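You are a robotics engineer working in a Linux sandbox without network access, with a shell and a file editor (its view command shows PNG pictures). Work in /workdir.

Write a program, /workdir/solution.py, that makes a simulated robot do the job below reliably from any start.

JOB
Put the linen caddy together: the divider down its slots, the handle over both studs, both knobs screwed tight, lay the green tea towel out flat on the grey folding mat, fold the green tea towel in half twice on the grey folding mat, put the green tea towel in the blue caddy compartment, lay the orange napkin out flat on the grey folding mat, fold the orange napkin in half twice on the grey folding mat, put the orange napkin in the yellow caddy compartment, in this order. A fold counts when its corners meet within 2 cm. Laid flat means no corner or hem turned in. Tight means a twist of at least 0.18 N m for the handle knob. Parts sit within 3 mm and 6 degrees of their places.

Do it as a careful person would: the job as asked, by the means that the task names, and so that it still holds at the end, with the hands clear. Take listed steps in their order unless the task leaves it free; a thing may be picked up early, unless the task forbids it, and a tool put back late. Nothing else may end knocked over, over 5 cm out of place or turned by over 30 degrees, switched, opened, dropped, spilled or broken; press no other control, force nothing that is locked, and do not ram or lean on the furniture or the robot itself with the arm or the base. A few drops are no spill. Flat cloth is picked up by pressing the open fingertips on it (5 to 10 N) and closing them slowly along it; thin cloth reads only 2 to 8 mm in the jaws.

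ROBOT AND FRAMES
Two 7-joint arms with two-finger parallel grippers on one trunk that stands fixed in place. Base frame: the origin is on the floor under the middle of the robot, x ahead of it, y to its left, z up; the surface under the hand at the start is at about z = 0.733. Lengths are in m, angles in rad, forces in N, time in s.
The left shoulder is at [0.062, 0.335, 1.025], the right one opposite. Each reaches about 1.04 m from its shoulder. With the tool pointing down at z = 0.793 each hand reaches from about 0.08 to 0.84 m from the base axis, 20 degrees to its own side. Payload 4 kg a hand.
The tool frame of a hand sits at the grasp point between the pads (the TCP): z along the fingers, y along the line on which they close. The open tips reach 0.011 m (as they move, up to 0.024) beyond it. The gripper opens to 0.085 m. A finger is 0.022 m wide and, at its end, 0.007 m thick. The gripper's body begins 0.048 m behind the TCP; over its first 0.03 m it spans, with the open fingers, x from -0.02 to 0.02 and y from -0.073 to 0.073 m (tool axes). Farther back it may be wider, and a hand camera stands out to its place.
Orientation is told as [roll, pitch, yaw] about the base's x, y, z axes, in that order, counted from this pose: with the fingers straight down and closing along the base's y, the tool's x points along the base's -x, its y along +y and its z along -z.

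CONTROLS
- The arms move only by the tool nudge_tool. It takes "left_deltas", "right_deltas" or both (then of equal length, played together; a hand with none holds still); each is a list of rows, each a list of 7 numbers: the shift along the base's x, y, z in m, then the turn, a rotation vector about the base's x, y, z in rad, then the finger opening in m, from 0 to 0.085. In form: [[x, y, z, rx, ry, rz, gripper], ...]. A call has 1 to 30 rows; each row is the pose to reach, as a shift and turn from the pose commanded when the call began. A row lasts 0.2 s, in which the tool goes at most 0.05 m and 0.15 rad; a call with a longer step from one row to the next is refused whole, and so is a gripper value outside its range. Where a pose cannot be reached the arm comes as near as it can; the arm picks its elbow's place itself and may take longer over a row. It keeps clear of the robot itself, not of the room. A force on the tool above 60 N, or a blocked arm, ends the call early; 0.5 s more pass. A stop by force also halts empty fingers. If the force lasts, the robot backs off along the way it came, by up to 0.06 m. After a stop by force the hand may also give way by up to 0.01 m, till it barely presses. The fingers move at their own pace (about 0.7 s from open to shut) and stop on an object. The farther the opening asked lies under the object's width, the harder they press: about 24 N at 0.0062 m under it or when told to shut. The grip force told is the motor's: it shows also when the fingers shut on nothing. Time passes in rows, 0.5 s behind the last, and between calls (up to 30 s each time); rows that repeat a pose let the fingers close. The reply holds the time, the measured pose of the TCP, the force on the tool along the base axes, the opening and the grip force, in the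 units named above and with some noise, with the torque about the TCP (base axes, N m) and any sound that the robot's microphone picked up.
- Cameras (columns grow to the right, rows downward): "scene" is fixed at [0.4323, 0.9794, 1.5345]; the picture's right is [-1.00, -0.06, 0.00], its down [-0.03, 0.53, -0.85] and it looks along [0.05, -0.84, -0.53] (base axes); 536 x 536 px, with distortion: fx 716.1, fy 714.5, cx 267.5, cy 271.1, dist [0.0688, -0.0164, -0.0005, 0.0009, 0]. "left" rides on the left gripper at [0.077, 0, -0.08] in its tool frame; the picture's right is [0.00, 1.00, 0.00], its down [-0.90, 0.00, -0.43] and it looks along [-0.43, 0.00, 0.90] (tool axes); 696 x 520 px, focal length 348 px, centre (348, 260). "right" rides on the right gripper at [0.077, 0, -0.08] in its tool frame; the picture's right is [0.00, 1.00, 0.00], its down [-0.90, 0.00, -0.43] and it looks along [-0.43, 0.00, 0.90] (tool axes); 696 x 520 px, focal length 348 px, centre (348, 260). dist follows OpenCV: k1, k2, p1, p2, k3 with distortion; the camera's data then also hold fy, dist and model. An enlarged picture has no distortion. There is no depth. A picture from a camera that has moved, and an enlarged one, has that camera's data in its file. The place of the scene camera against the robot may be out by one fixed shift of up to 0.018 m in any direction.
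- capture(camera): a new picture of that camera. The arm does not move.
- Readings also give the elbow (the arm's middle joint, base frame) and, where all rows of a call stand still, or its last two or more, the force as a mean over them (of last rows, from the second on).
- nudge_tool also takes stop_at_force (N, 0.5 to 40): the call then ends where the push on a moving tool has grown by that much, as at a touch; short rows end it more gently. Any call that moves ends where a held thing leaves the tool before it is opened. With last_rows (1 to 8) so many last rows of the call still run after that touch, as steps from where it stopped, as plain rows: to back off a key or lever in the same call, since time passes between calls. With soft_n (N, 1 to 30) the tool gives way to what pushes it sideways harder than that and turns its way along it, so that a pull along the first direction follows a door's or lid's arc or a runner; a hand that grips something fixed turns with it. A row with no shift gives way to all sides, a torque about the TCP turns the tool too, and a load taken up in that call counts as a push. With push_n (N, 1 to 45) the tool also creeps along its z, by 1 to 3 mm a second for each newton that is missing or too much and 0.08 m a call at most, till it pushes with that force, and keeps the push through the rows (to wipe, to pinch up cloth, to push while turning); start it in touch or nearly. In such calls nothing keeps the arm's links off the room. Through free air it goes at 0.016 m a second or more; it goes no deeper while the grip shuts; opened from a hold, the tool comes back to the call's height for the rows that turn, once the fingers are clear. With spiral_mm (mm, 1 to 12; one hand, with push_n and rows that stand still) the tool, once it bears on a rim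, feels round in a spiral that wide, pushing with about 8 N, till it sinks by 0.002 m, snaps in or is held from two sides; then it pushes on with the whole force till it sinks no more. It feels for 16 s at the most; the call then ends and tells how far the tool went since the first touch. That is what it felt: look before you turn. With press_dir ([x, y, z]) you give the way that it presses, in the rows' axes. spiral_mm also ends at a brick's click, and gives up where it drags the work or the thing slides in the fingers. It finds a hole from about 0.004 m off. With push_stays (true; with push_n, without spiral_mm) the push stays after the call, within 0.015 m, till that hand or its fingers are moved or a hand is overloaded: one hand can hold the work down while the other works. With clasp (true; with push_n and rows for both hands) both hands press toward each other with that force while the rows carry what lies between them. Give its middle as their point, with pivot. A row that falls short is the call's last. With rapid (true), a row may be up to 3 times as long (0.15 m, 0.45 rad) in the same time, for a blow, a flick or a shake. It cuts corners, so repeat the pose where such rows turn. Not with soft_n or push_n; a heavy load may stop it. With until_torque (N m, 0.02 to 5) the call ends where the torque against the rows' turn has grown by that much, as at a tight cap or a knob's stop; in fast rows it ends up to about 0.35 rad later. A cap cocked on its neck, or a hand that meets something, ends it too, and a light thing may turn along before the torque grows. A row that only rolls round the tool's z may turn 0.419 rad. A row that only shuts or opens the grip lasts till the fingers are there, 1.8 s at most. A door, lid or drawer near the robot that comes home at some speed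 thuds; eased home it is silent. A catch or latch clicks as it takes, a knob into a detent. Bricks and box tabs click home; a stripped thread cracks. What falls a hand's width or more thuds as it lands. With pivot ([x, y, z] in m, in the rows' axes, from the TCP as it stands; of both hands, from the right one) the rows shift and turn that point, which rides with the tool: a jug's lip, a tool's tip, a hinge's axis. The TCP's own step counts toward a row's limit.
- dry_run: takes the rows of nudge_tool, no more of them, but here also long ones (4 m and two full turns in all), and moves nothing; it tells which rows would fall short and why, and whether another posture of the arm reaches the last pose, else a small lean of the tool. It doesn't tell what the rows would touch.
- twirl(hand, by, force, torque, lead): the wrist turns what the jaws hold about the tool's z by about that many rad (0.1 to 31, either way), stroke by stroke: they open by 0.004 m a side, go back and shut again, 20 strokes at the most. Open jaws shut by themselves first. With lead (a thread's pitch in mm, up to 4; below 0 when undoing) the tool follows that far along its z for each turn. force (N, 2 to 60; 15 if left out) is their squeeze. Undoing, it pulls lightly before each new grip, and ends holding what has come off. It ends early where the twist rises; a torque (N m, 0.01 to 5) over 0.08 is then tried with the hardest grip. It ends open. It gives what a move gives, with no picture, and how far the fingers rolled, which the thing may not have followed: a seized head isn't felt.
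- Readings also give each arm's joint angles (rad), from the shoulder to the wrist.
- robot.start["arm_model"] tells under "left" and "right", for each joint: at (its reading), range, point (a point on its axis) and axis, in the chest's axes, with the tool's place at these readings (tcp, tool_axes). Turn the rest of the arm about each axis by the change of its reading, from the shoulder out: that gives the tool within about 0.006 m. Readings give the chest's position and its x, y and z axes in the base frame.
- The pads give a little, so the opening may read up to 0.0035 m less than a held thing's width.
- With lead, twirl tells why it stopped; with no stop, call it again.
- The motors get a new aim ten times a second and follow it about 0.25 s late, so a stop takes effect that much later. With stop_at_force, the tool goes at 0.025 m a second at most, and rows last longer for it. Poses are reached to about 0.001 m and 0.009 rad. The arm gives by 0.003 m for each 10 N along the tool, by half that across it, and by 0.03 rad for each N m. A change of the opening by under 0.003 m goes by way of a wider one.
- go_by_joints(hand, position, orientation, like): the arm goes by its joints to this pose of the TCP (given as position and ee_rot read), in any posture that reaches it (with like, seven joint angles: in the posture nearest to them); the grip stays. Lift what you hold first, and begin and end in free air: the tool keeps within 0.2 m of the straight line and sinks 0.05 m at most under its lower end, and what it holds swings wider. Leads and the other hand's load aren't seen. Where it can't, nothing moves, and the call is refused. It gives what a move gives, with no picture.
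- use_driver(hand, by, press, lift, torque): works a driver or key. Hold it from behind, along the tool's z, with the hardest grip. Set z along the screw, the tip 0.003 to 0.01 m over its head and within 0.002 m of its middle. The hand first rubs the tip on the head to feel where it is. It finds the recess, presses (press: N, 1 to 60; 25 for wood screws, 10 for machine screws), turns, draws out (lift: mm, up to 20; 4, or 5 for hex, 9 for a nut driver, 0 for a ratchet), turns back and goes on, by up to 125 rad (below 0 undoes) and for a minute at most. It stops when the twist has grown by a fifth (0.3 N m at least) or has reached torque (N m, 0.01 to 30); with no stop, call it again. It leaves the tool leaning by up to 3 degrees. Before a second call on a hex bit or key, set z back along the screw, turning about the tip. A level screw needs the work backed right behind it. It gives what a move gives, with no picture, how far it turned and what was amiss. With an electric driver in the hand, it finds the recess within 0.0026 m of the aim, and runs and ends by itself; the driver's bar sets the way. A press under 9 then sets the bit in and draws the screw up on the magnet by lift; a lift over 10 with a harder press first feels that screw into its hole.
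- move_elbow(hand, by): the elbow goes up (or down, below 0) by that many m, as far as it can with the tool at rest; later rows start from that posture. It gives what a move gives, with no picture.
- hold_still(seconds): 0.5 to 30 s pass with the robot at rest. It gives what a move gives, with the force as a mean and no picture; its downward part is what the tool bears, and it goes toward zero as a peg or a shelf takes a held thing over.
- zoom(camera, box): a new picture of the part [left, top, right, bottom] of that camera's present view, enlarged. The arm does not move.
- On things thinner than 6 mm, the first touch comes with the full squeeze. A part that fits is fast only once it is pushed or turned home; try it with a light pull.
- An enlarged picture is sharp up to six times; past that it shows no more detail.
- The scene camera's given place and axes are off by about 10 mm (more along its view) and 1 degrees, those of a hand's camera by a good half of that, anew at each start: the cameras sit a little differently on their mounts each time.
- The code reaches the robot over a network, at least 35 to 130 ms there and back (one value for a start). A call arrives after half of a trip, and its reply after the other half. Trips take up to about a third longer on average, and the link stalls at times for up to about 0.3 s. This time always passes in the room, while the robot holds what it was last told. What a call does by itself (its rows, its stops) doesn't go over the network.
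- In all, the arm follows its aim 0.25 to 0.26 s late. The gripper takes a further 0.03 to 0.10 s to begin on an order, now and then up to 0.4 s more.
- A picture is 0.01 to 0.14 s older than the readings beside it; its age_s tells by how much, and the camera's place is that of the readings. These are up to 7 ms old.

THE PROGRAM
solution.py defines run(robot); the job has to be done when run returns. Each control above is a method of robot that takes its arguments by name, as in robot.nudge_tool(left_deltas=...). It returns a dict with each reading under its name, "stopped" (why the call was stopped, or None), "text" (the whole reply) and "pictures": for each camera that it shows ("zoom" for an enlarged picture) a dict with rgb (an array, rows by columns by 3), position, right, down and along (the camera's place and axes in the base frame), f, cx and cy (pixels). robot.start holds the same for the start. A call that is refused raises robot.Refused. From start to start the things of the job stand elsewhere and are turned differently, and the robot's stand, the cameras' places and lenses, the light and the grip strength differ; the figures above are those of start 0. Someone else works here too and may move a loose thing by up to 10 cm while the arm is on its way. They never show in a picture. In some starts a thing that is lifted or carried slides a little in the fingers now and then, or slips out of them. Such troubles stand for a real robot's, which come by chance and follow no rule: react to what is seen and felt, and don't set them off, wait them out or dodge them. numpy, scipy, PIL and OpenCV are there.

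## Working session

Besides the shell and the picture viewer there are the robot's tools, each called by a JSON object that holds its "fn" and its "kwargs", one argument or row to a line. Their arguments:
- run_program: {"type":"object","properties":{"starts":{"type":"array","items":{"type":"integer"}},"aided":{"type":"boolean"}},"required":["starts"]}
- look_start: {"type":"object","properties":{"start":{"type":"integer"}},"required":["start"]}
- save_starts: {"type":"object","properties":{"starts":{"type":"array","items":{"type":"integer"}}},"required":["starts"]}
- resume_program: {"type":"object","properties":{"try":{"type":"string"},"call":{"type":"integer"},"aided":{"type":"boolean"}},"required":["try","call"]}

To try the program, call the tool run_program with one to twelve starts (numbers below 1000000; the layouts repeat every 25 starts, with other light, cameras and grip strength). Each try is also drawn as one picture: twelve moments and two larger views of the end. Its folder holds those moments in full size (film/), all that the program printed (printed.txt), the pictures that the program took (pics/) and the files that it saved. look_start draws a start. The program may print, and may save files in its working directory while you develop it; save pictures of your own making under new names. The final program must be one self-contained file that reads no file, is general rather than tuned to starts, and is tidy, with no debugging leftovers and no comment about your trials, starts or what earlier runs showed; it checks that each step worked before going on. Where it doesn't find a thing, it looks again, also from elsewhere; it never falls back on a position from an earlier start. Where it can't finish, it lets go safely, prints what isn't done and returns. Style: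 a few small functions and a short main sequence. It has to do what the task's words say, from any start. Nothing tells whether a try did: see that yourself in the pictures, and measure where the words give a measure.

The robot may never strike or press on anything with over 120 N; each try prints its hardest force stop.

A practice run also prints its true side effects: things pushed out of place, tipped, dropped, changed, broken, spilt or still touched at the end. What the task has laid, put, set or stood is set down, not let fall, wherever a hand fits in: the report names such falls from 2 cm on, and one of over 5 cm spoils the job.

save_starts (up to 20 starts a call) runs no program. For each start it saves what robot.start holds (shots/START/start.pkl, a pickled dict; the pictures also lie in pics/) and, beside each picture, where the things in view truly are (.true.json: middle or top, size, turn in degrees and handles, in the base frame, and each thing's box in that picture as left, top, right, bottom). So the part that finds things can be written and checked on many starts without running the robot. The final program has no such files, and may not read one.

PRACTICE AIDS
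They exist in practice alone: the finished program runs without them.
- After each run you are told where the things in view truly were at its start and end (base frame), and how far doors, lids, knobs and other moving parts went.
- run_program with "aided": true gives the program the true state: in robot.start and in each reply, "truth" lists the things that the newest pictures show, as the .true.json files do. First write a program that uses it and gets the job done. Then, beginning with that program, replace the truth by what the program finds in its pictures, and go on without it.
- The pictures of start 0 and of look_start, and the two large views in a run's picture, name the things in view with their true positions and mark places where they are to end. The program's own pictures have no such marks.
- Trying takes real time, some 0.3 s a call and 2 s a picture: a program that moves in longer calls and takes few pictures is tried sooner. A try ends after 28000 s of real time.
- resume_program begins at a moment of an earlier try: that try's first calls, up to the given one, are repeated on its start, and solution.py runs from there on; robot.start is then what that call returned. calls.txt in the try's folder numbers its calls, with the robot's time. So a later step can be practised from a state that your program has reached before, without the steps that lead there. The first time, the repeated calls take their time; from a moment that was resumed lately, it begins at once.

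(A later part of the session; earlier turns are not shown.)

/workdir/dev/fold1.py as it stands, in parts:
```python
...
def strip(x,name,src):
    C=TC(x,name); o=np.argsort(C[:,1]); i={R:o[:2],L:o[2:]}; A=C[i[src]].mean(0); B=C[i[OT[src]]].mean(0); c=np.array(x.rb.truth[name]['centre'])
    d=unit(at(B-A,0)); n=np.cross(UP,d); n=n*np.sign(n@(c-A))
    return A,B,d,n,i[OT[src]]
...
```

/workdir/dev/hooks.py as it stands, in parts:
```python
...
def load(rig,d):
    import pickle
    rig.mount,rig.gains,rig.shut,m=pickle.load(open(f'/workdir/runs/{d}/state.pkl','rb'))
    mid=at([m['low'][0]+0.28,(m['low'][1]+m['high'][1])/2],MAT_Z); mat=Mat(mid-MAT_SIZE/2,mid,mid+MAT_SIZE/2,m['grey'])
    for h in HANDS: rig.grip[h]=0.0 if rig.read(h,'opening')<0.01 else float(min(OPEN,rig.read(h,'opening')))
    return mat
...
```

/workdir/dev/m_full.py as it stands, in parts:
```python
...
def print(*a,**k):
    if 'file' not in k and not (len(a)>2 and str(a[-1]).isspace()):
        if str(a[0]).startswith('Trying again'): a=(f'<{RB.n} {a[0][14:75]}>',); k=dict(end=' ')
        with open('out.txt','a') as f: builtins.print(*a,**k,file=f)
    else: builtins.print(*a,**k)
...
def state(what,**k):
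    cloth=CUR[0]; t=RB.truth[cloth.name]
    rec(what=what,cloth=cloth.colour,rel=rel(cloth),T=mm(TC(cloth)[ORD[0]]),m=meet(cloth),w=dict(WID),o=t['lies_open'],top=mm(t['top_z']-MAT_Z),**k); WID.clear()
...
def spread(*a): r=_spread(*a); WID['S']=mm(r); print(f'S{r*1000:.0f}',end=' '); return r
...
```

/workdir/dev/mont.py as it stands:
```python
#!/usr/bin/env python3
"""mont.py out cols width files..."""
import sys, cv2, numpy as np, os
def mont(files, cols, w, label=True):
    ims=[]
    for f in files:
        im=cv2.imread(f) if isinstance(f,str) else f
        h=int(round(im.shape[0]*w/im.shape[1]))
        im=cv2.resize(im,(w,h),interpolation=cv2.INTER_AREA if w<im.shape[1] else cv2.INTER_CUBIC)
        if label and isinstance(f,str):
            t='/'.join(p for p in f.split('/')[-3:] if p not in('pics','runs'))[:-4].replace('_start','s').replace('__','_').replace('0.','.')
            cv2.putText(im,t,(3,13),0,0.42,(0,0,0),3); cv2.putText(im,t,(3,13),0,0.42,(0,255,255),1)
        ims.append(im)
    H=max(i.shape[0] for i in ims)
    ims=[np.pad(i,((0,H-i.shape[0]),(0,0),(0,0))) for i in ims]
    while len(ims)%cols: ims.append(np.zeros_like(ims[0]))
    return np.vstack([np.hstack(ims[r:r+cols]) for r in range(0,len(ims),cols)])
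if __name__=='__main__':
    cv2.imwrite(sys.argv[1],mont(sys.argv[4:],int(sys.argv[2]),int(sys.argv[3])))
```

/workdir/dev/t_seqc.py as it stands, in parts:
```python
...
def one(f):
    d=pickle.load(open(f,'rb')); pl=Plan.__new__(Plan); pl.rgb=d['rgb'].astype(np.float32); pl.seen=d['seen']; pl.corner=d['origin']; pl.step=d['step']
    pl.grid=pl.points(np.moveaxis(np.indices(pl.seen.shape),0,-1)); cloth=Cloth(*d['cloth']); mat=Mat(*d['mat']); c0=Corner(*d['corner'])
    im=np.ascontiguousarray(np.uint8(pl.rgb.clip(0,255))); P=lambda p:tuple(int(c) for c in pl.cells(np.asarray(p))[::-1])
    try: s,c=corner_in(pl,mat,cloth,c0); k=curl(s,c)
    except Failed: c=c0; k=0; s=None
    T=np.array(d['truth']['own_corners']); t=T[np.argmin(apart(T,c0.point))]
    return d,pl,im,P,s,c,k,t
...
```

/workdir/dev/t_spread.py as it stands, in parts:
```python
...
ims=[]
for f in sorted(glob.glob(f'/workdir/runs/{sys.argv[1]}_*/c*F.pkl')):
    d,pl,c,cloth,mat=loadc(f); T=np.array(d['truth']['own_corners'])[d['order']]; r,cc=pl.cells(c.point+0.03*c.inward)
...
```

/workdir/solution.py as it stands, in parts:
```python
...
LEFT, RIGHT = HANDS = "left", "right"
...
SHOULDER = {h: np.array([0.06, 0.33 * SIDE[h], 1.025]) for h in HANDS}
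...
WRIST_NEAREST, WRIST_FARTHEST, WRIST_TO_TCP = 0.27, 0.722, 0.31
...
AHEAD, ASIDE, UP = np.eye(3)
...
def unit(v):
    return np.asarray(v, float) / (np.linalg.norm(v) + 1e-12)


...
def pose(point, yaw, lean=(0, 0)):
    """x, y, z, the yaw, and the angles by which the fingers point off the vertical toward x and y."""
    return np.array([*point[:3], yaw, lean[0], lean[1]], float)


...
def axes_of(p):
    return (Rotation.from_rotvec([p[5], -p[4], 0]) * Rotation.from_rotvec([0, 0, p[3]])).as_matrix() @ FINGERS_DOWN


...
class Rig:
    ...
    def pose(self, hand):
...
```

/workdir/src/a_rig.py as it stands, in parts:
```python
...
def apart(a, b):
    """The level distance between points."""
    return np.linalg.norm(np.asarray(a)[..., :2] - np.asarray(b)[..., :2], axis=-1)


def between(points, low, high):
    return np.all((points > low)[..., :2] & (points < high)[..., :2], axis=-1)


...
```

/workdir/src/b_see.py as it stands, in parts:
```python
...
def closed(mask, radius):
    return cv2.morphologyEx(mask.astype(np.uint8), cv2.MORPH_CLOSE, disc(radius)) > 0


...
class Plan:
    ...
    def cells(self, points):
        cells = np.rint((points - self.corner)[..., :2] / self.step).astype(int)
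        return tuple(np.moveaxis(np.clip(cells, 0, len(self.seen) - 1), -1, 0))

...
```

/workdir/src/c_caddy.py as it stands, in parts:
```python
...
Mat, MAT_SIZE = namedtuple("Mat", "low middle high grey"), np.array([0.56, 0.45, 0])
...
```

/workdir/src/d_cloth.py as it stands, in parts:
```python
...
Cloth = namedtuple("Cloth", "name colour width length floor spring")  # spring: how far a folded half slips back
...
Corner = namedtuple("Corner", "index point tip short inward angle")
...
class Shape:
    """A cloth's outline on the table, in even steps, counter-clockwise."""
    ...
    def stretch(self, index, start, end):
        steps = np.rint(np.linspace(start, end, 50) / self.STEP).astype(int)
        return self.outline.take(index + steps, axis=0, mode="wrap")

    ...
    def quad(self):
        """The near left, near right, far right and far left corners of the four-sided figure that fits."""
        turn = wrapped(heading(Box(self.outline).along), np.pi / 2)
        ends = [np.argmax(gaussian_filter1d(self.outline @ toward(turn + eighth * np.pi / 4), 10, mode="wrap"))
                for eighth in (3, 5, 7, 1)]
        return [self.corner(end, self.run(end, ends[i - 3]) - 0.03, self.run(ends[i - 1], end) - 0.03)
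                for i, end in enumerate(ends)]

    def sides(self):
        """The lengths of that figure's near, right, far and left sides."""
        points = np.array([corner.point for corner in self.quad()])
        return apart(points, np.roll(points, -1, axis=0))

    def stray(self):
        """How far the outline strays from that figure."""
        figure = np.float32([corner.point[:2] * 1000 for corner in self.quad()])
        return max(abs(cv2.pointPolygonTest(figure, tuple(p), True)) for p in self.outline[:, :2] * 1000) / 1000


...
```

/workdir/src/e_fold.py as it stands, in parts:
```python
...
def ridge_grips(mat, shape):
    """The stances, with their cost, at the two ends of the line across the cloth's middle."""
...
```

View /workdir/view/a.png

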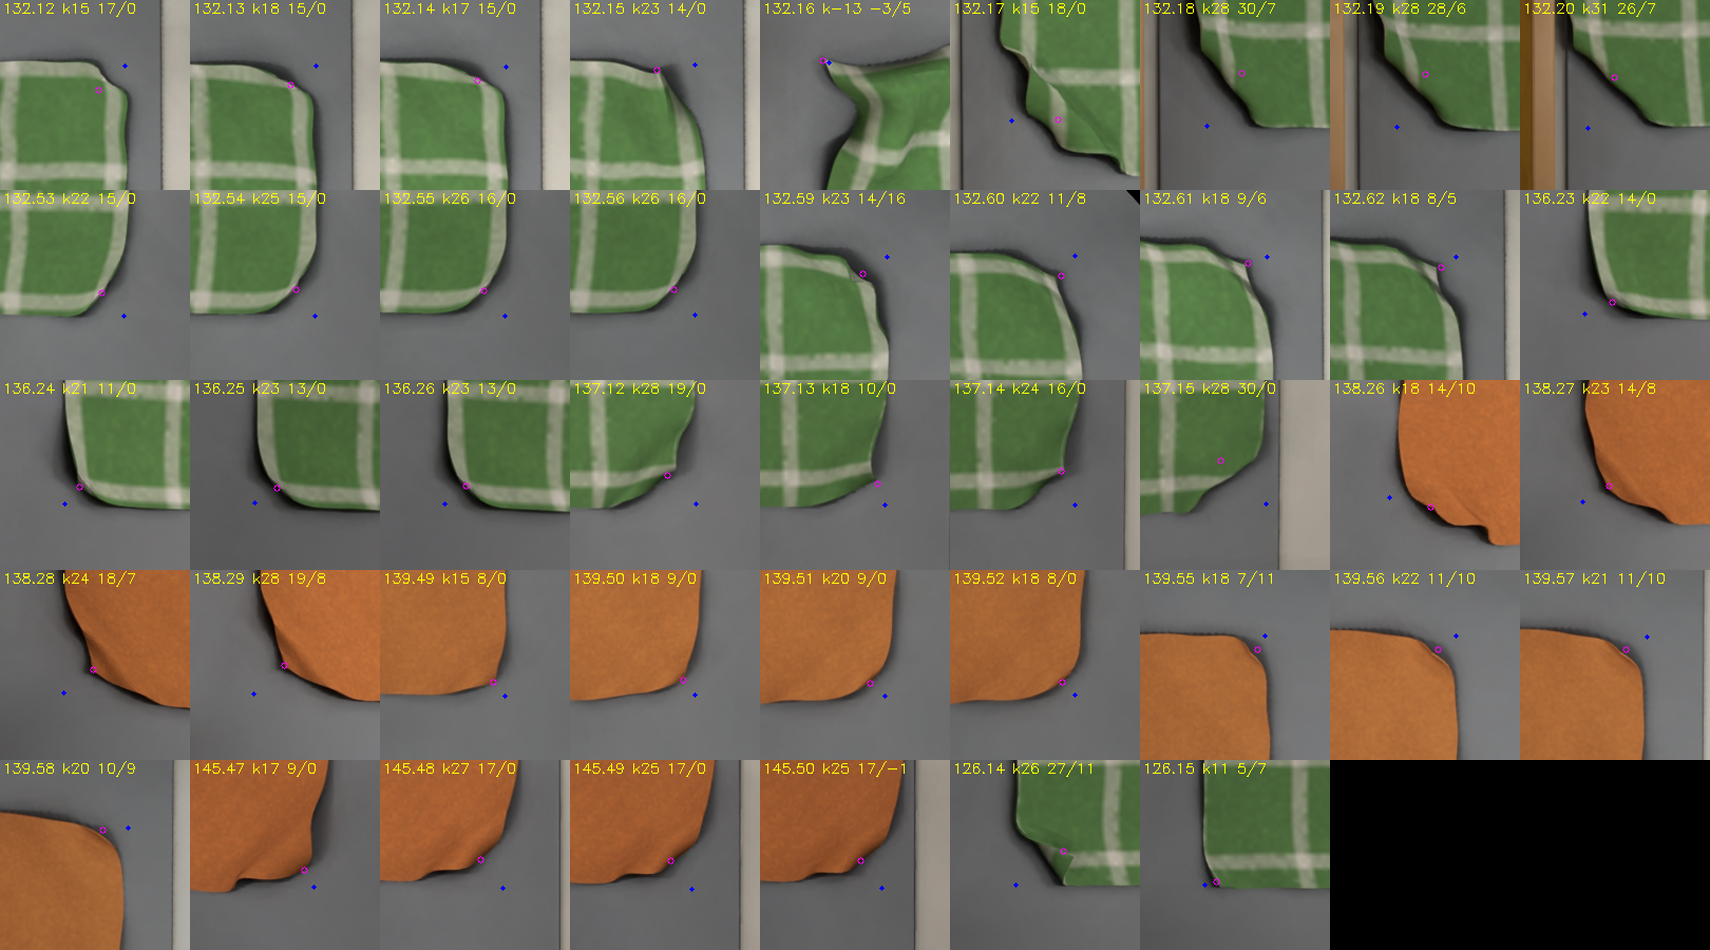

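```bash
cd /workdir; cat > /tmp/t3.py <<'EOF'
import sys; sys.path.insert(0,'/workdir/dev')
from t_seqc import *
seqs=[]
for d0 in sorted(glob.glob('/workdir/runs/121_*')):
    last=None
    for f in sorted(glob.glob(d0+'/c*t.pkl')):
        n=int(os.path.basename(f)[1:4]); d,pl,im,P,s,c,k,t=one(f); c0=Corner(*d['corner'])
        e=dict(f=f,n=n,k=round(k*1000),d=round((t-c.point)@c.inward*1000),h=round((t[2]-.734)*1000),col=d['cloth'][1][0],which='N' if c0.inward[0]>0 else 'F')
        if last is not None and last[0]==n-1 and apart(last[1],c0.point)<0.06: seqs[-1].append(e)
        else: seqs.append([e])
        last=(n,c0.point)
pickle.dump(seqs,open('/tmp/seqs.pkl','wb'))
L=sorted([s for s in seqs if len(s)>1],key=lambda s:(s[0]['h']>2,s[0]['d']))
for s in L: print(s[0]['col']+s[0]['which'],'>'.join(f"{e['d']}/{e['h']}" for e in s),end=' | ')
print(len(seqs),len(L))
EOF
python /tmp/t3.py
```

```text
oF 6/0>6/0 | gF 7/0>8/0>13/0>25/0 | gN 7/0>28/0>19/0>22/0 | gF 8/0>14/0>9/0>13/0 | oF 8/0>9/0>9/0>8/0 | gF 9/0>7/0 | oF 9/0>17/0>17/0>17/-1 | gN 11/0>8/0 | oN 11/0>14/0>14/0>15/0 | oN 11/0>10/0>11/0>13/0 | gF 14/0>11/0>13/0>13/0 | gF 15/0>15/0>16/0>16/0 | gN 17/0>15/0>15/0>14/0 | gF 18/0>30/7>28/6>26/7 | gF 19/0>10/0>16/0>30/0 | gN 20/0>18/0 | oN 20/0>25/-1>22/-1 | gN 23/-3>-15/-3 | oN 25/0>25/0 | gN 27/1>20/0>4/0 | oF 39/0>33/0 | oF 3/9>4/5 | oN 3/11>7/1 | oN 4/6>0/2 | gF 4/9>1/8 | oN 4/11>4/4 | oF 4/5>-1/0 | oN 4/15>0/0 | oF 4/5>2/13 | gF 5/6>1/10 | oN 5/6>4/6 | gF 5/10>1/7 | oF 5/10>1/0 | gN 5/14>0/4 | oN 5/14>3/7 | gF 6/8>1/6 | gF 6/13>4/8 | gN 6/5>8/5>9/4>10/5 | oF 6/6>5/8 | gF 6/11>3/3 | gF 6/13>-3/2 | oF 6/8>5/9 | gF 6/13>2/5 | oF 6/6>10/7>12/7>15/7 | oF 6/13>-1/1 | gF 7/9>-1/4 | oF 7/13>5/8 | oN 7/11>11/10>11/10>10/9 | oF 7/9>5/12>-7/12 | gF 8/11>6/7>4/5 | gF 8/5>6/4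 | oF 8/10>2/3 | oF 8/7>4/6 | oF 8/7>2/10 | oN 9/13>3/6 | oN 9/3>7/2>9/0>10/0 | gF 9/8>5/2 | oF 9/9>6/10 | gF 10/15>2/4 | gF 11/10>3/3 | gF 13/13>2/0 | oF 13/9>1/2 | gN 13/17>1/5 | gN 14/16>11/8>9/6>8/5 | oF 14/10>14/8>18/7>19/8 | oF 14/11>10/7 | oF 15/9>0/3 | gN 16/11>8/8>1/5 | gF 16/19>-3/0 | oN 17/16>-1/5 | gF 18/10>-3/0 | gF 18/9>6/0 | oF 18/9>3/0 | gF 18/14>1/0 | oF 18/12>5/6>0/1 | oF 19/10>1/4 | gF 19/9>4/0 | gN 19/11>18/8>3/6 | gN 20/15>5/3 | gF 20/9>4/0 | oF 22/11>8/8>3/2 | oF 25/11>10/13>9/13>7/12 | gF 27/11>5/7 | gN 29/6>34/8>38/7>15/0 | oF 30/16>5/4 | gF 31/14>5/2 | gF 34/12>18/19>12/13>23/7 | gN 35/8>13/8>2/7 | gF 38/10>17/9>3/7 | 245 89
```

```bash
cd /workdir; cat > /tmp/t4.py <<'EOF'
import sys; sys.path.insert(0,'/workdir/dev')
from t_seqc import *
fs=[]
for a in "139:36 139:43 139:64 139:76 136:12 136:19 136:49 136:59 136:77 138:67 138:75 142:41 133:45 131:28 132:37 142:7 142:9 126:9".split():
    r,n=a.split(':'); d0=f'/workdir/runs/121_start{r}'; d=pickle.load(open(f'{d0}/s{int(n):02d}.pkl','rb')); s=Shape(d['outline']); cloth=Cloth(*d['cloth'])
    mat=Mat(**pickle.load(open(d0+'/state.pkl','rb'))[3])
    print(a,round(s.area/cloth.width/cloth.length,3),np.rint((s.sides()-[cloth.width,cloth.length]*2)*1000),round(s.stray()*1000),[round(c.short*1000) for c in s.quad()],all(between(c.point, mat.low - 0.005, mat.high + 0.005) for c in s.quad()),any(ridge_grips(mat,s)))
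    fs+=glob.glob(f'{d0}/v{int(n):02d}_*')
cv2.imwrite('/workdir/view/a.png',mont(fs,6,270))
EOF
python /tmp/t4.py
```

```text
139:36 0.994 [-0. -1.  3. -0.] 12 [2, 18, 0, 5] True True
139:43 0.993 [ 1.  2.  1. -0.] 15 [2, 22, 8, 3] True True
139:64 1.01 [3. 3. 2. 4.] 10 [9, 7, 15, 7] True True
139:76 1.013 [2. 5. 4. 2.] 14 [5, 20, 5, 7] True True
136:12 0.963 [-9.  3.  0. -4.] 30 [10, 3, 5, 44] False True
136:19 0.98 [ 1.  3. -2. -7.] 26 [36, 7, 4, 7] True True
136:49 1.007 [0. 3. 2. 2.] 10 [4, 15, 6, 7] True True
136:59 0.993 [-5. -0. -1.  4.] 10 [16, 6, 6, 7] True True
136:77 0.984 [-6. -2.  1.  1.] 10 [15, 12, 4, 10] True True
138:67 0.992 [ 4. -1.  1.  2.] 25 [3, 36, 7, 4] True True
138:75 1.01 [1. 7. 3. 4.] 14 [20, 4, 15, 5] True True
142:41 0.981 [-2. -5.  2. -0.] 11 [15, 1, 12, 7] True True
133:45 0.981 [-1.  2. -2.  0.] 28 [39, 5, 4, 7] True True
131:28 0.975 [-2.  4.  4. -6.] 29 [6, 14, 7, 42] True True
132:37 0.972 [-5.  3.  2.  1.] 36 [4, 51, 5, 12] True True
142:7 0.965 [ 114. -120.  111. -125.] 18 [7, 12, 7, 18] False True
142:9 0.969 [ 117. -120.  110. -126.] 13 [8, 12, 6, 17] False True
126:9 0.98 [ 111. -119.  122. -126.] 9 [4, 3, 12, 6] False True
```

View /workdir/view/a.png

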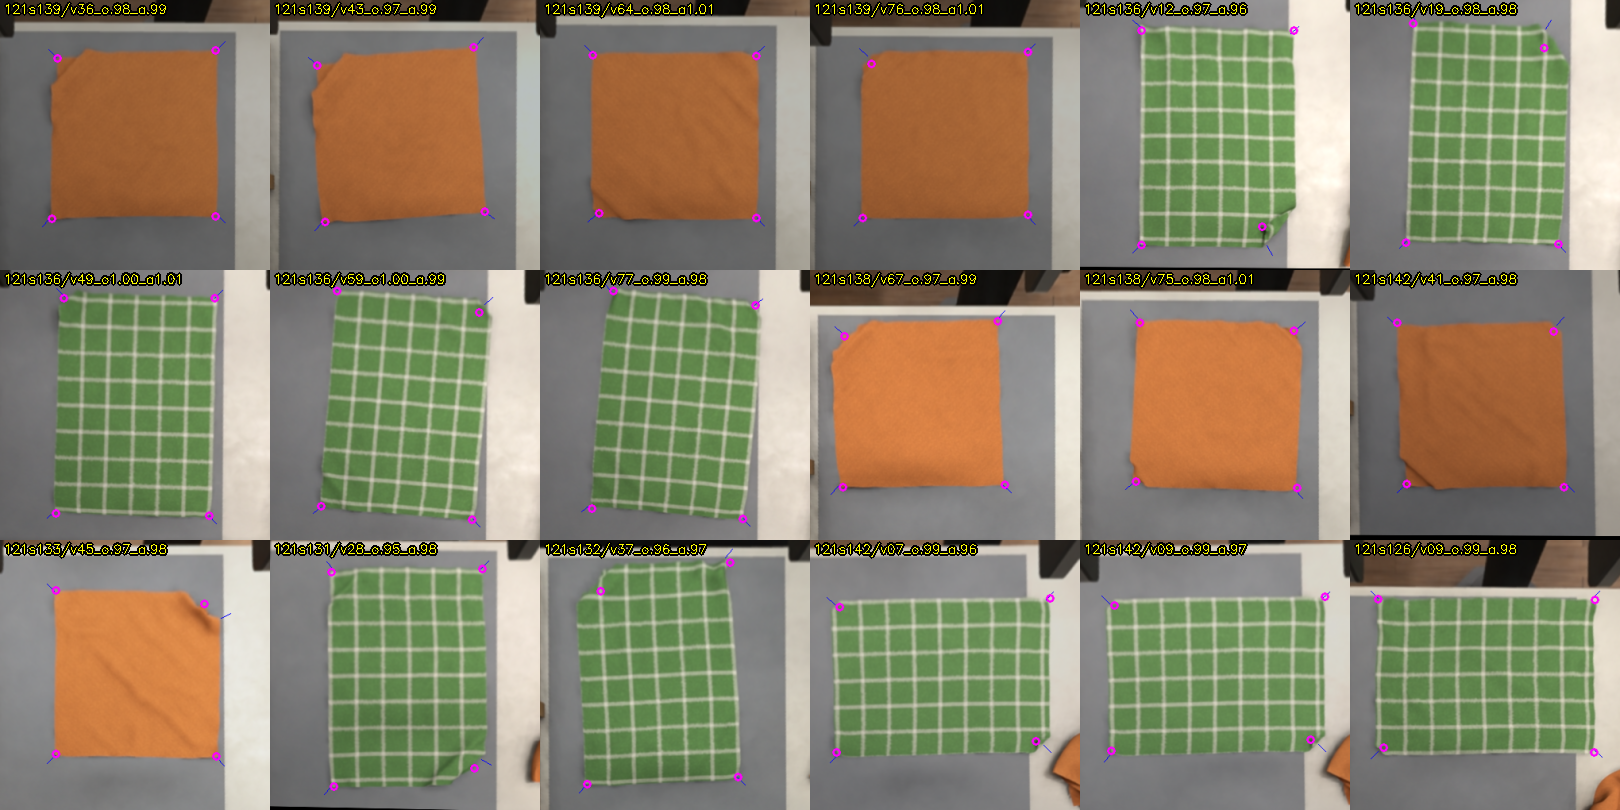

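```bash
cd /workdir; cat > /tmp/t5.py <<'EOF'
import sys; sys.path.insert(0,'/workdir/dev')
from t_seqc import *
seqs=pickle.load(open('/tmp/seqs.pkl','rb'))
R=[]
for q in seqs:
    for i,e in enumerate(q):
        if e['k']<10: continue
        d,pl,im,P,s,c,k,t=one(e['f'])
        i0=np.argmin(apart(s.outline,c.tip)); blue=cv2.blur(pl.rgb[...,2],(3,3))
        F=[]
        for w,o in ((0.004,0.002),(0.004,0.003),(0.008,0.003),(0.008,0.004)):
            pts=s.stretch(i0,-w,w)
            ref=np.median(blue[~closed(s.mask,3)&between(pl.grid,Mat(*d['mat']).low,Mat(*d['mat']).high)])
            v=blue[pl.cells(pts-o*c.inward)]/ref
            F+=[v.mean(),v.max()]
        br=pl.rgb[...,:2].max(axis=2)
        R.append((e['h']>2,i==0,e,F))
for j in range(8):
    u=np.array([r[3][j] for r in R if r[0]]); dn=np.array([r[3][j] for r in R if not r[0]])
    th=min(np.arange(0.4,1.1,0.01),key=lambda x:(u>x).mean()+(dn<=x).mean())
    print(j,round(th,2),'up',len(u),(u>th).sum(),np.percentile(u,[10,50,90]).round(2),'down',len(dn),(dn<=th).sum(),np.percentile(dn,[10,50,90]).round(2))
EOF
python /tmp/t5.py
```

```text
0 0.48 up 118 52 [0.18 0.43 0.66] down 70 21 [0.2  0.55 0.85]
1 0.47 up 118 66 [0.22 0.53 0.78] down 70 13 [0.3  0.63 0.92]
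2 0.69 up 118 22 [0.23 0.57 0.77] down 70 32 [0.32 0.72 0.93]
3 0.82 up 118 22 [0.26 0.67 0.87] down 70 33 [0.44 0.83 0.98]
4 0.58 up 118 60 [0.25 0.59 0.76] down 70 13 [0.3  0.69 0.93]
5 0.9 up 118 13 [0.41 0.76 0.91] down 70 44 [0.48 0.85 0.98]
6 0.77 up 118 38 [0.36 0.71 0.86] down 70 25 [0.46 0.81 0.97]
7 0.95 up 118 13 [0.52 0.87 0.95] down 70 41 [0.72 0.92 1.01]
```

```bash
cd /workdir; cat > dev/recs.py <<'EOF'
import sys,json,glob
for f in sorted(glob.glob(f'/workdir/runs/{sys.argv[1]}_*/rec.jsonl')):
    for l in open(f):
        r=json.loads(l); s=lambda k:str(r.get(k)).replace(' ','').replace('],[','|').strip('[]')
        if r['cloth'][0] not in sys.argv[2]: continue
        if r['what']=='flat': print('\n'+f.split('start')[1].split('/')[0],r['cloth'][0],end=' ')
        if r['what']=='turn': print('T',s('rel'),end=' ')
        if r['what']=='over': print('c',str([x[:2] for x in r['w'].get('at',[])[1:3]]).replace(' ',''),end=' ')
        if r['what'] in('F','IN'): print(r['what'],r['pic'] if r['what']=='F' else '',r['m'][1:],s('rel'),end=' ')
EOF
python dev/recs.py 121 o; echo; python dev/recs.py 121 g | cut -c1-110; cat > dev/t_pack.py <<'EOF'
import sys; sys.path.insert(0,'/workdir/dev')
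from t_seqc import *
ims=[]
for f in sorted(glob.glob(f'/workdir/runs/{sys.argv[1]}_*/c*F.pkl')):
    d,pl,im,P,s,c,k,t=one(f); T=np.array(d['truth']['own_corners'])[d['order']]; m=np.linalg.norm(T[:,None]-T,axis=2).max()
    for p,col in zip(T,((255,0,0),(255,255,255),(255,0,255),(0,255,255))): cv2.circle(im,P(p),3,col,1)
    u=np.clip(P(c.point+0.025*c.inward),90,230); im=np.ascontiguousarray(im[u[1]-90:u[1]+90,u[0]-90:u[0]+90])
    cv2.putText(im,f"{f.split('start')[1][:3]} m{m*1000:.0f} S{spread(s,c)*1000:.0f} k{k*1000:.0f}",(2,12),0,0.45,(255,255,0),1); ims.append((m,im[...,::-1]))
cv2.imwrite('/workdir/view/a.png',mont([i for m,i in sorted(ims,key=lambda x:-x[0])[:int(sys.argv[2])]],7,240))
EOF
python dev/t_pack.py 121 14
```

```text
126 o T -1,-3,-3|5,-6,-1 c [[-25,27],[7,33]] F 41 m33 4,2,-2|8,-29,5|11,3,-1 
131 o T -4,-4,-5|-3,-6,-1 c [[-17,29],[-16,27]] F 60 m10 4,-4,-4|7,-5,-1|10,1,-2 IN  m10 6,-4,-3|7,1,0|9,5,-1 
133 o T -2,-1,0|-1,-1,-5 c [[-22,24],[-23,22]] F 33 m12 0,-2,-1|2,-11,5|2,-9,1 IN  m7 0,0,-1|3,-4,4|4,-1,1 
133 o T 6,-2,-3|5,3,0 c [[-23,18],[-16,23]] F 58 m21 2,6,-2|9,3,4|15,14,-2 IN  m21 1,1,-1|9,1,5|13,16,1 
137 o T -5,-2,-1|-2,0,-1 c [[-14,24],[-14,25]] F 50 m17 3,-5,-1|3,-14,9|5,-15,5 
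137 o T 7,-1,0|-1,1,-1 c [[-19,16],[-16,16]] F 65 m16 0,7,0|14,0,4|14,1,2 IN  m15 -2,0,-1|11,1,3|13,2,0 
142 o T 0,-3,-2|-7,2,-1 c [[-10,18],[-21,20]] F 54 m21 2,0,-2|2,-8,1|8,-19,2 IN  m9 7,1,-1|8,2,4|9,3,0 
144 o T 13,2,-6|6,0,-6 c [[-20,20],[-12,20]] F 39 m18 -4,12,-3|2,3,3|6,17,-3 
144 o T 2,3,-8|-1,-1,-6 c [[-17,25],[-16,25]] 
145 o T 5,0,-1|2,1,0 c [[-16,32],[-13,33]] F 33 m21 0,6,-1|-4,-14,4|2,-5,1 
145 o T 3,2,-8|-4,2,-1 c [[-15,25],[-15,28]] 
149 o T -2,3,0|0,-3,-1 c [[-18,22],[-16,22]] F 37 m18 0,-2,0|9,-10,12|10,-4,6 IN  m15 0,-3,-1|9,-7,10|8,0,2 
149 o T -2,4,-4|-5,2,-3 c [[-13,26],[-19,27]] F 55 m10 -5,-3,-3|-1,-1,0|4,0,0 IN  m8 1,-2,-2|4,5,0|6,4,0 

126 g T 2,-1,-1|1,1,-13 c [[-23,29],[-19,30]] F 24 m18 3,1,-1|6,-5,16|0,-1,5 IN  m17 0,0,-2|5,-3,14|1,4,4 
131 g T 3,0,-4|3,2,0 c [[-13,25],[-12,26]] F 18 m15 0,3,-5|3,-9,3|6,1,2 
131 g T 6,6,-8|0,0,-2 c [[-17,28],[-14,30]] F 40 m11 -2,4,-7|2,0,3|0,0,1 IN  m10 -4,1,-6|2,3,2|0,1,2 
133 g T 4,2,-2|5,-1,-1 c [[-18,31],[-14,29]] F 18 m15 -2,4,-2|5,-6,7|1,0,1 IN  m13 -1,-1,-2|9,1,6|3,5,1 
136 g T -4,1,-1|1,0,-4 c [[-10,30],[-9,30]] F 89 m19 -1,-4,-1|2,-11,15|-1,-7,3 
137 g T 5,2,-8|4,3,0 c [[-16,24],[-12,27]] F 31 m9 0,4,-5|2,-2,1|4,6,1 IN  m10 -1,3,-6|1,2,0|4,8,1 
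138 g T -3,0,-2|0,4,-4 c [[-22,24],[-20,26]] F 17 m10 1,-3,-2|5,-1,7|7,1,3 IN  m10 4,-4,-2|4,-1,8|6,3,3 
139 g T -2,3,-1|-2,-2,-6 c [[-15,32],[-16,31]] F 16 m9 -2,0,-1|-2,-2,8|-5,-5,1 IN  m9 -3,-3,-1|-5,-4,6|-5,-3,0
142 g T -1,-2,-2|-4,-1,-3 c [[-14,31],[-19,28]] F 22 m8 -2,-2,-1|2,-2,4|0,-8,2 IN  m8 1,-1,-2|4,0,5|4,0,2 
144 g T 5,0,-6|8,-1,-1 c [[-20,25],[-12,22]] F 20 m11 1,4,-4|7,5,1|2,11,-2 IN  m15 -1,0,-5|9,8,-1|6,13,-3 
145 g T 0,3,-4|1,1,-1 c [[-19,27],[-16,30]] F 16 m9 -1,2,-5|5,-3,0|4,-3,-2 IN  m9 0,-1,-5|6,-1,1|5,4,1 
149 g T -4,0,-4|-1,1,-6 c [[-20,26],[-20,26]] F 16 m8 1,-2,-2|5,-4,5|2,-5,1 IN  m9 2,-4,-2|2,-2,7|4,1,2 
```

View /workdir/view/a.png

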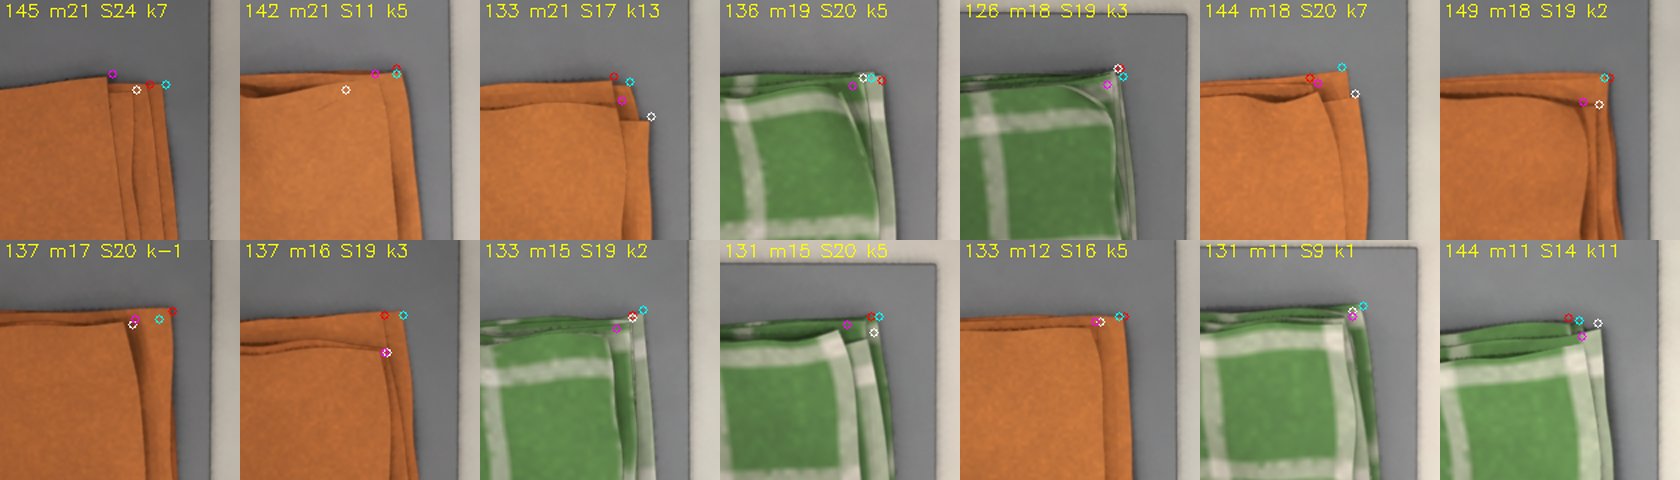

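```bash
cd /workdir; cat dev/lg.sh; dev/lg.sh 121_start133 136 152; grep -n "above 60\|force on the tool was\|blocked" runs/121_start133/log.txt | cut -c1-420; python dev/mont.py view/a.png 6 280 runs/121_start133/v0[2-6]_* runs/121_start133/v37_* runs/121_start136/v9[0-5]_*
```

```text
#!/bin/bash
# lg.sh run from to
awk -v a=$2 -v b=$3 '$1>=a && $1<=b' /workdir/runs/$1/log.txt | sed -E "s/ M\[[^]]*\]//g; s/ q7=[-0-9.]*//g; s/nudge_tool //; s/_deltas//g; s/\([0-9.]*s\)//; s/\{'left_mean force[^}]*\}//; s/ t=[0-9.]*//; s/([0-9]\.[0-9]{3})[0-9]/\1/g; s/0\././g; s/'//g; s/  */ /g" | cut -c1-${W:-230}
136 {left: 15} | L p[.360,.459,1.120] r[.0,.0,2.36] F[-.5,.3,-.5] o.044 g.1 {stops so far: 2,the hardest at 76 N}
137 {right: 19} | R p[.609,-.148,1.157] r[-.024,.059,-3.134] F[-.6,1.1,.0] o.084 g.1 {stops so far: 2,the hardest at 76 N}
138 capture {camera: right}
139 {right: 11} | R p[.400,-.559,1.049] r[-.005,.0,-3.138] F[-.2,-.5,1.1] o.085 g.0 {stops so far: 2,the hardest at 76 N}
140 {left: 15} | L p[.427,-.029,.814] r[.045,.0,-2.178] F[.1,.2,.3] o.041 g.0 {stops so far: 2,the hardest at 76 N}
141 {left: 3} | L p[.426,-.032,.772] r[.054,.0,-2.178] F[.4,-.3,1.0] o.041 g.1 {stops so far: 2,the hardest at 76 N}
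142 {left: 1,stop_at_force: 3} | L p[.427,-.032,.756] r[.052,.0,-2.187] F[-.8,1.3,1.4] o.041 g.8 STOP:stopped in row 1 (left hand): the force on the tool changed by as much as was asked; the commanded pose now lies on the rows lin
143 {push_n: 6,left: 9} | L p[.443,-.046,.758] r[.054,-.004,-2.187] F[-1.2,.0,7.2] o.001 g31.2 {stops so far: 2,the hardest at 76 N}
144 {right: 18} | R p[.699,.018,.855] r[-.009,.08,2.501] F[.7,.4,-.8] o.041 g.1 {right hand out of reach,approached as far as the arm can: row 18 (row 18: the arm would meet the other arm; short by .042 m and .07 rad),stops so far
145 {right: 5} | R p[.701,.017,.815] r[.016,.063,2.495] F[-.3,-.2,-.1] o.041 g.0 {right hand out of reach,approached as far as the arm can: row 3 (row 3: the arm would meet the other arm; short by .008 m and .0 rad),stops so far: 
146 {right: 2,stop_at_force: 3} | R p[.701,.015,.785] r[.024,.056,2.498] F[-.2,.2,-.4] o.041 g.1 {right hand out of reach,approached as far as the arm can: row 1 (row 1: the arm would meet the other arm; short by .01 m and .0 rad)
147 {left: 1} | L p[.442,-.042,.757] r[.044,-.002,-2.178] F[-.4,.7,-.5] o.045 g.0 
148 {left: 2} | L p[.443,-.043,.814] r[.054,.0,-2.187] F[-.2,.1,-.9] o.045 g.0 {the left wrist leant on something,up to 14 N: ,stops so far: 2,the hardest at 76 N}
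149 {right: 1} | R p[.701,.016,.785] r[.031,.058,2.498] F[-.2,.7,.4] o.044 g.1 
150 {right: 2} | R p[.701,.016,.785] r[.031,.058,2.498] F[-.4,.0,.1] o.044 g.1 {right hand out of reach,approached as far as the arm can: row 1 (row 1: the arm would meet the other arm; short by .029 m and .0 rad),stops so far: 2,
151 {left: 16} | L p[.442,-.043,.920] r[.052,.0,-2.187] F[.5,.6,-.2] o.045 g.0 {left hand out of reach,approached as far as the arm can: row 3 (row 3: the arm would meet the other arm; short by .019 m and .0 rad),stops so far: 2,t
152 go_by_joints {hand: left,position: [.36,.46,1.12],like: [-.409,.6,.0,1.7,.0,.5,-.546],orientation: [.0,.0,-2.187]} | L p[.359,.46,1.119] r[.003,-.002,-2.189] F[-.1,.3,-.1] o.045 g.0 {stops so far: 2,the hardest at 76 N}
163:162 t=337.6 (13.9s) nudge_tool {'right_deltas': 18} | R p[0.698,0.0199,0.8345] r[0.019,0.061,2.503] F[-0.3,0.4,-0.4] M[0.03,0.05,-0.01] o0.042 g0.1 q7=-1.185 STOP:stopped in row 18 (left hand): the arm was blocked (arm near the other arm); the commanded pose is now the measured one {'right hand out of reach,approached as far as the arm can': 'row 18 (row 18: joint 4 at its end (1 is at the shoulder); short by 0.0
203:202 t=430.9 (2.0s) nudge_tool {'left_deltas': 2} | L p[0.4657,-0.0241,0.758] r[0.052,0.0,-2.361] F[0.1,-0.4,-0.4] M[-0.02,-0.03,-0.02] o0.0457 g0.1 q7=-1.293 STOP:stopped in row 1 (left hand): the arm was blocked (arm near the other arm); the commanded pose is now the measured one {'stops so far': '4,the hardest at 76 N','stopped in row 1 (left hand)': 'the arm was blocked (arm near the other arm); the commanded 
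207:206 t=437.4 (1.2s) nudge_tool {'right_deltas': 2} | R p[0.7192,0.0047,0.793] r[0.031,0.202,2.367] F[-0.3,-0.1,1.1] M[0.02,0.02,-0.03] o0.0454 g0.1 q7=-1.36 STOP:stopped in row 1 (left hand): the arm was blocked (arm near the other arm); the commanded pose is now the measured one {'stops so far': '5,the hardest at 76 N','stopped in row 1 (left hand)': 'the arm was blocked (arm near the other arm); the commanded po
224:223 t=483.0 (2.8s) nudge_tool {'right_deltas': 4} | R p[0.7169,0.0091,0.8454] r[0.0,0.17,2.374] F[-0.5,-0.9,-0.2] M[0.0,0.01,-0.03] o0.0419 g0.0 q7=-1.311 STOP:stopped in row 2 (left hand): the arm was blocked (arm near the other arm); the commanded pose is now the measured one {'stops so far': '6,the hardest at 76 N','stopped in row 2 (left hand)': 'the arm was blocked (arm near the other arm); the commanded pos
226:225 t=490.0 (0.9s) nudge_tool {'push_n': 6,'right_deltas': 9} | R p[0.7192,0.0024,0.7576] r[0.035,0.155,2.379] F[0.1,-1.0,1.1] M[0.01,-0.02,0.01] o0.0419 g0.6 q7=-1.328 STOP:stopped in row 1 (right hand): the arm was blocked (hand on something outside); the commanded pose is now the measured one {'stops so far': '7,the hardest at 76 N','stopped in row 1 (right hand)': 'the arm was blocked (hand on something outsi
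```

View /workdir/view/a.png

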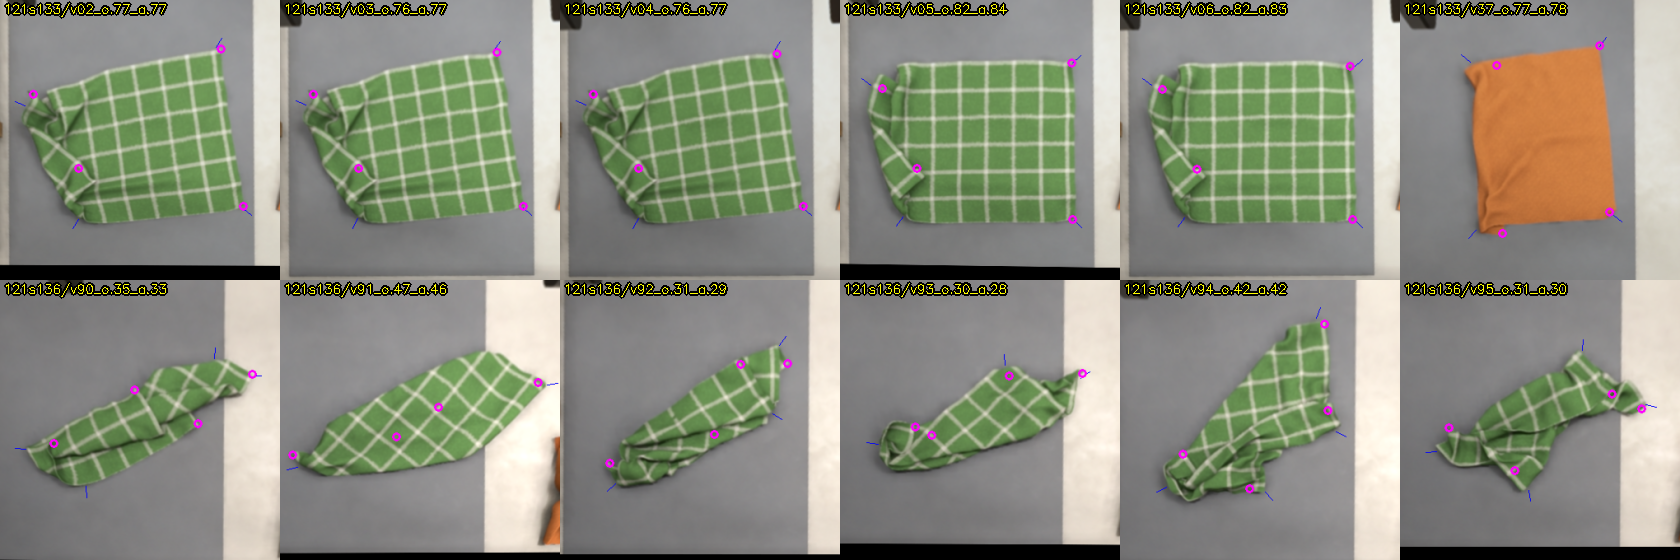

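```bash
cd /workdir; grep -o "the [a-z ]* leant on[^']*" runs/1[12]*/log.txt runs/098*/log.txt | sed 's/runs\///; s/\/log.txt//' | cut -c1-90 | head -30; grep -m3 "stops so far" runs/121_start133/log.txt | cut -c1-260; cat > /tmp/t6.py <<'EOF'
import sys,re,glob; sys.path.insert(0,'/workdir')
from solution import *
def P(p,r):
    turn=Rotation.from_euler('xyz',r); f=turn.apply(-UP); lean=unit(f[:2])*np.arccos(np.clip(-f[2],-1,1))
    return pose(p,(Rotation.from_rotvec([-lean[1],lean[0],0])*turn).as_rotvec()[2],lean)
def arm_of(hand,p):
    wrist=p[:3]-WRIST_TO_TCP*axes_of(p)[:,2]; out=wrist-SHOULDER[hand]; far=np.linalg.norm(out)
    along=min((far**2+0.42**2-0.314**2)/(2*far),0.42)
    elbow=SHOULDER[hand]+along*unit(out)+np.sqrt(0.42**2-along**2)*unit(UP-out*out[2]/far**2)
    return np.vstack([np.linspace(a,b,8) for a,b in (((p[:3]+wrist)/2,wrist),(wrist,elbow),(elbow,SHOULDER[hand]))])
yes=[];no=[]
for f in glob.glob('/workdir/runs/121*/log.txt')+glob.glob('/workdir/runs/11[27]*/log.txt'):
    S={}
    for l in open(f):
        for h,p,r in re.findall(r'\| ([LR]) p(\[.*?\]) r(\[.*?\])',l): S[h]=P(np.array(eval(p)),eval(r))
        if len(S)==2 and 'nudge' in l:
            g=np.linalg.norm(arm_of(LEFT,S['L'])[:,None]-arm_of(RIGHT,S['R']),axis=2).min()
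            (yes if 'other arm' in l else no).append((round(g*1000),f[14:26],l.split()[0]))
print(np.histogram([y[0] for y in yes],[0,80,90,100,110,120,130,140,160,200,900])[0])
print(np.histogram([y[0] for y in no],[0,80,90,100,110,120,130,140,160,200,900])[0])
print([y for y in sorted(yes) if y[0]>130])
EOF
python /tmp/t6.py
```

```text
112_start110:the right forearm leant on something,up to 9 N
112_start111:the right wrist leant on something,up to 45 N
112_start111:the right wrist leant on something,up to 23 N
112_start111:the right wrist leant on something,up to 69 N
112_start113:the right forearm leant on something,up to 7 N
112_start113:the right forearm leant on something,up to 7 N
117_start118:the right forearm leant on something,up to 14 N
117_start118:the right forearm leant on something,up to 5 N
117_start118:the right forearm leant on something,up to 15 N
117_start118:the right forearm leant on something,up to 13 N
117_start118:the right forearm leant on something,up to 14 N
117_start118:the right forearm leant on something,up to 6 N
117_start118:the right forearm leant on something,up to 6 N
117_start118:the left wrist leant on something,up to 16 N
117_start122:the right forearm leant on something,up to 21 N
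117_start122:the right forearm leant on something,up to 12 N
117_start122:the right forearm leant on something,up to 11 N
121_start133:the right forearm leant on something,up to 14 N
121_start133:the left wrist leant on something,up to 14 N
121_start133:the right forearm leant on something,up to 15 N
121_start133:the right forearm leant on something,up to 7 N
121_start133:the right forearm leant on something,up to 10 N
121_start133:the right forearm leant on something,up to 13 N
121_start133:the right forearm leant on something,up to 9 N
121_start144:the right forearm leant on something,up to 20 N
121_start144:the right forearm leant on something,up to 11 N
121_start144:the right forearm leant on something,up to 9 N
121_start144:the right forearm leant on something,up to 10 N
121_start144:the right forearm leant on something,up to 8 N
098_start103:the right forearm leant on something,up to 5 N
68 t=127.5 (1.1s) nudge_tool {'right_deltas': 1} | R p[0.5636,-0.3669,0.7774] r[0.021,-0.066,-1.583] F[-0.7,0.0,0.3] M[-0.01,-0.02,0.01] o0.0542 g0.0 q7=1.295 STOP:stopped in row 1 (right hand): the force on the tool passed its limit at 72 N (the readings are 
69 t=131.5 (2.1s) nudge_tool {'right_deltas': 16} | R p[0.5896,-0.2821,1.2067] r[-0.004,0.04,-3.14] F[-0.5,0.5,0.2] M[0.01,-0.03,0.06] o0.0843 g0.0 q7=-0.096 {'stops so far': '1,the hardest at 72 N'}
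71 t=135.3 (1.5s) nudge_tool {'right_deltas': 15} | R p[0.561,-0.3634,0.7991] r[0.001,0.0,-1.574] F[-1.3,0.4,-0.1] M[0.02,0.01,0.0] o0.0538 g0.1 q7=1.396 {'stops so far': '1,the hardest at 72 N'}
[26  6  3  4  1  3  4  2  1  0]
[   24     7    11    14    12    18    24    48   205 19687]
[(135, '121_start133', '539'), (137, '117_start118', '441'), (140, '121_start139', '564'), (146, '112_start115', '620'), (168, '117_start115', '233')]
```

```bash
cd /workdir; sed -i "s/'other arm' in l/'leant' in l/; s/^print(\[y for y in sorted(yes) if y\[0\]>130\])/print(sorted(yes,key=lambda y:y[1]))/" /tmp/t6.py; python /tmp/t6.py | tail -1; n=$(grep -m1 leant runs/112_start111/log.txt | cut -d' ' -f1); W=170 dev/lg.sh 112_start111 $((n-3)) $((n+2)); n=$(grep -m1 leant runs/121_start144/log.txt | cut -d' ' -f1); W=170 dev/lg.sh 121_start144 $((n-2)) $((n+1))
```

```text
[(77, '112_start110', '466'), (293, '112_start111', '225'), (291, '112_start111', '226'), (293, '112_start111', '227'), (101, '112_start113', '583'), (97, '112_start113', '584'), (74, '117_start118', '178'), (65, '117_start118', '179'), (59, '117_start118', '194'), (59, '117_start118', '195'), (61, '117_start118', '196'), (61, '117_start118', '197'), (61, '117_start118', '198'), (86, '117_start122', '492'), (87, '117_start122', '493'), (70, '117_start122', '494'), (77, '121_start133', '147'), (73, '121_start133', '148'), (75, '121_start133', '162'), (76, '121_start133', '165'), (80, '121_start133', '166'), (87, '121_start133', '198'), (74, '121_start133', '224'), (110, '121_start144', '182'), (106, '121_start144', '183'), (102, '121_start144', '184'), (86, '121_start144', '238'), (86, '121_start144', '239')]
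222 {left: 1,right: 1} | L p[.760,-.108,.78] r[-.094,.356,2.335] F[-7.5,.8,.6] o.044 g.1 | R p[.746,-.342,.780] r[-.007,-.014,.752] F[-6.4,1.1,-2.9] o.044 g.1 
223 {left: 2,right: 2} | L p[.740,-.095,.834] r[-.075,.333,2.349] F[.8,.9,-.6] o.044 g.0 | R p[.744,-.342,.786] r[.0,-.007,.738] F[-6.0,2.2,3.6] o.045 g.5 STOP:stopped in
224 {left: 1,right: 1} | L p[.740,-.095,.834] r[-.075,.335,2.349] F[.2,-1.1,.1] o.044 g.1 | R p[.740,-.343,.784] r[.026,.047,.778] F[-2.9,.0,.9] o.045 g.1 
225 {left: 2,right: 2} | L p[.729,-.088,.875] r[-.077,.344,2.347] F[.0,.1,.9] o.044 g.0 | R p[.739,-.346,.815] r[.037,.054,.768] F[-.1,-.4,.5] o.045 g.0 STOP:stopped in r
226 {left: 1,right: 1} | L p[.728,-.089,.873] r[-.077,.34,2.348] F[-.6,-.2,.6] o.044 g.1 | R p[.738,-.346,.815] r[.038,.057,.768] F[-.1,-.2,.3] o.045 g.1 
227 {left: 2,right: 2} | L p[.725,-.086,.886] r[-.075,.34,2.348] F[.0,1.1,.4] o.044 g.0 | R p[.718,-.347,.817] r[.058,.079,.763] F[-.2,.5,-.2] o.045 g.0 STOP:stopped in r
180 {left: 1,stop_at_force: 3} | L p[.443,-.106,.756] r[.054,.0,-2.346] F[-1.2,.2,1.5] o.041 g.2 STOP:stopped in row 1 (left hand): the force on the tool changed by as mu
181 {push_n: 6,left: 9} | L p[.459,-.123,.758] r[.06,.004,-2.342] F[-1.2,.0,5.4] o.002 g21.2
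182 {right: 16} | R p[.726,-.106,.816] r[.049,.004,2.33] F[.6,.7,-1.1] o.041 g.0 {the right forearm leant on something,up to 20 N: }
183 {right: 3} | R p[.723,-.109,.776] r[.049,-.002,2.332] F[1.6,-.4,1.8] o.041 g.4 {the right forearm leant on something,up to 11 N: }
```

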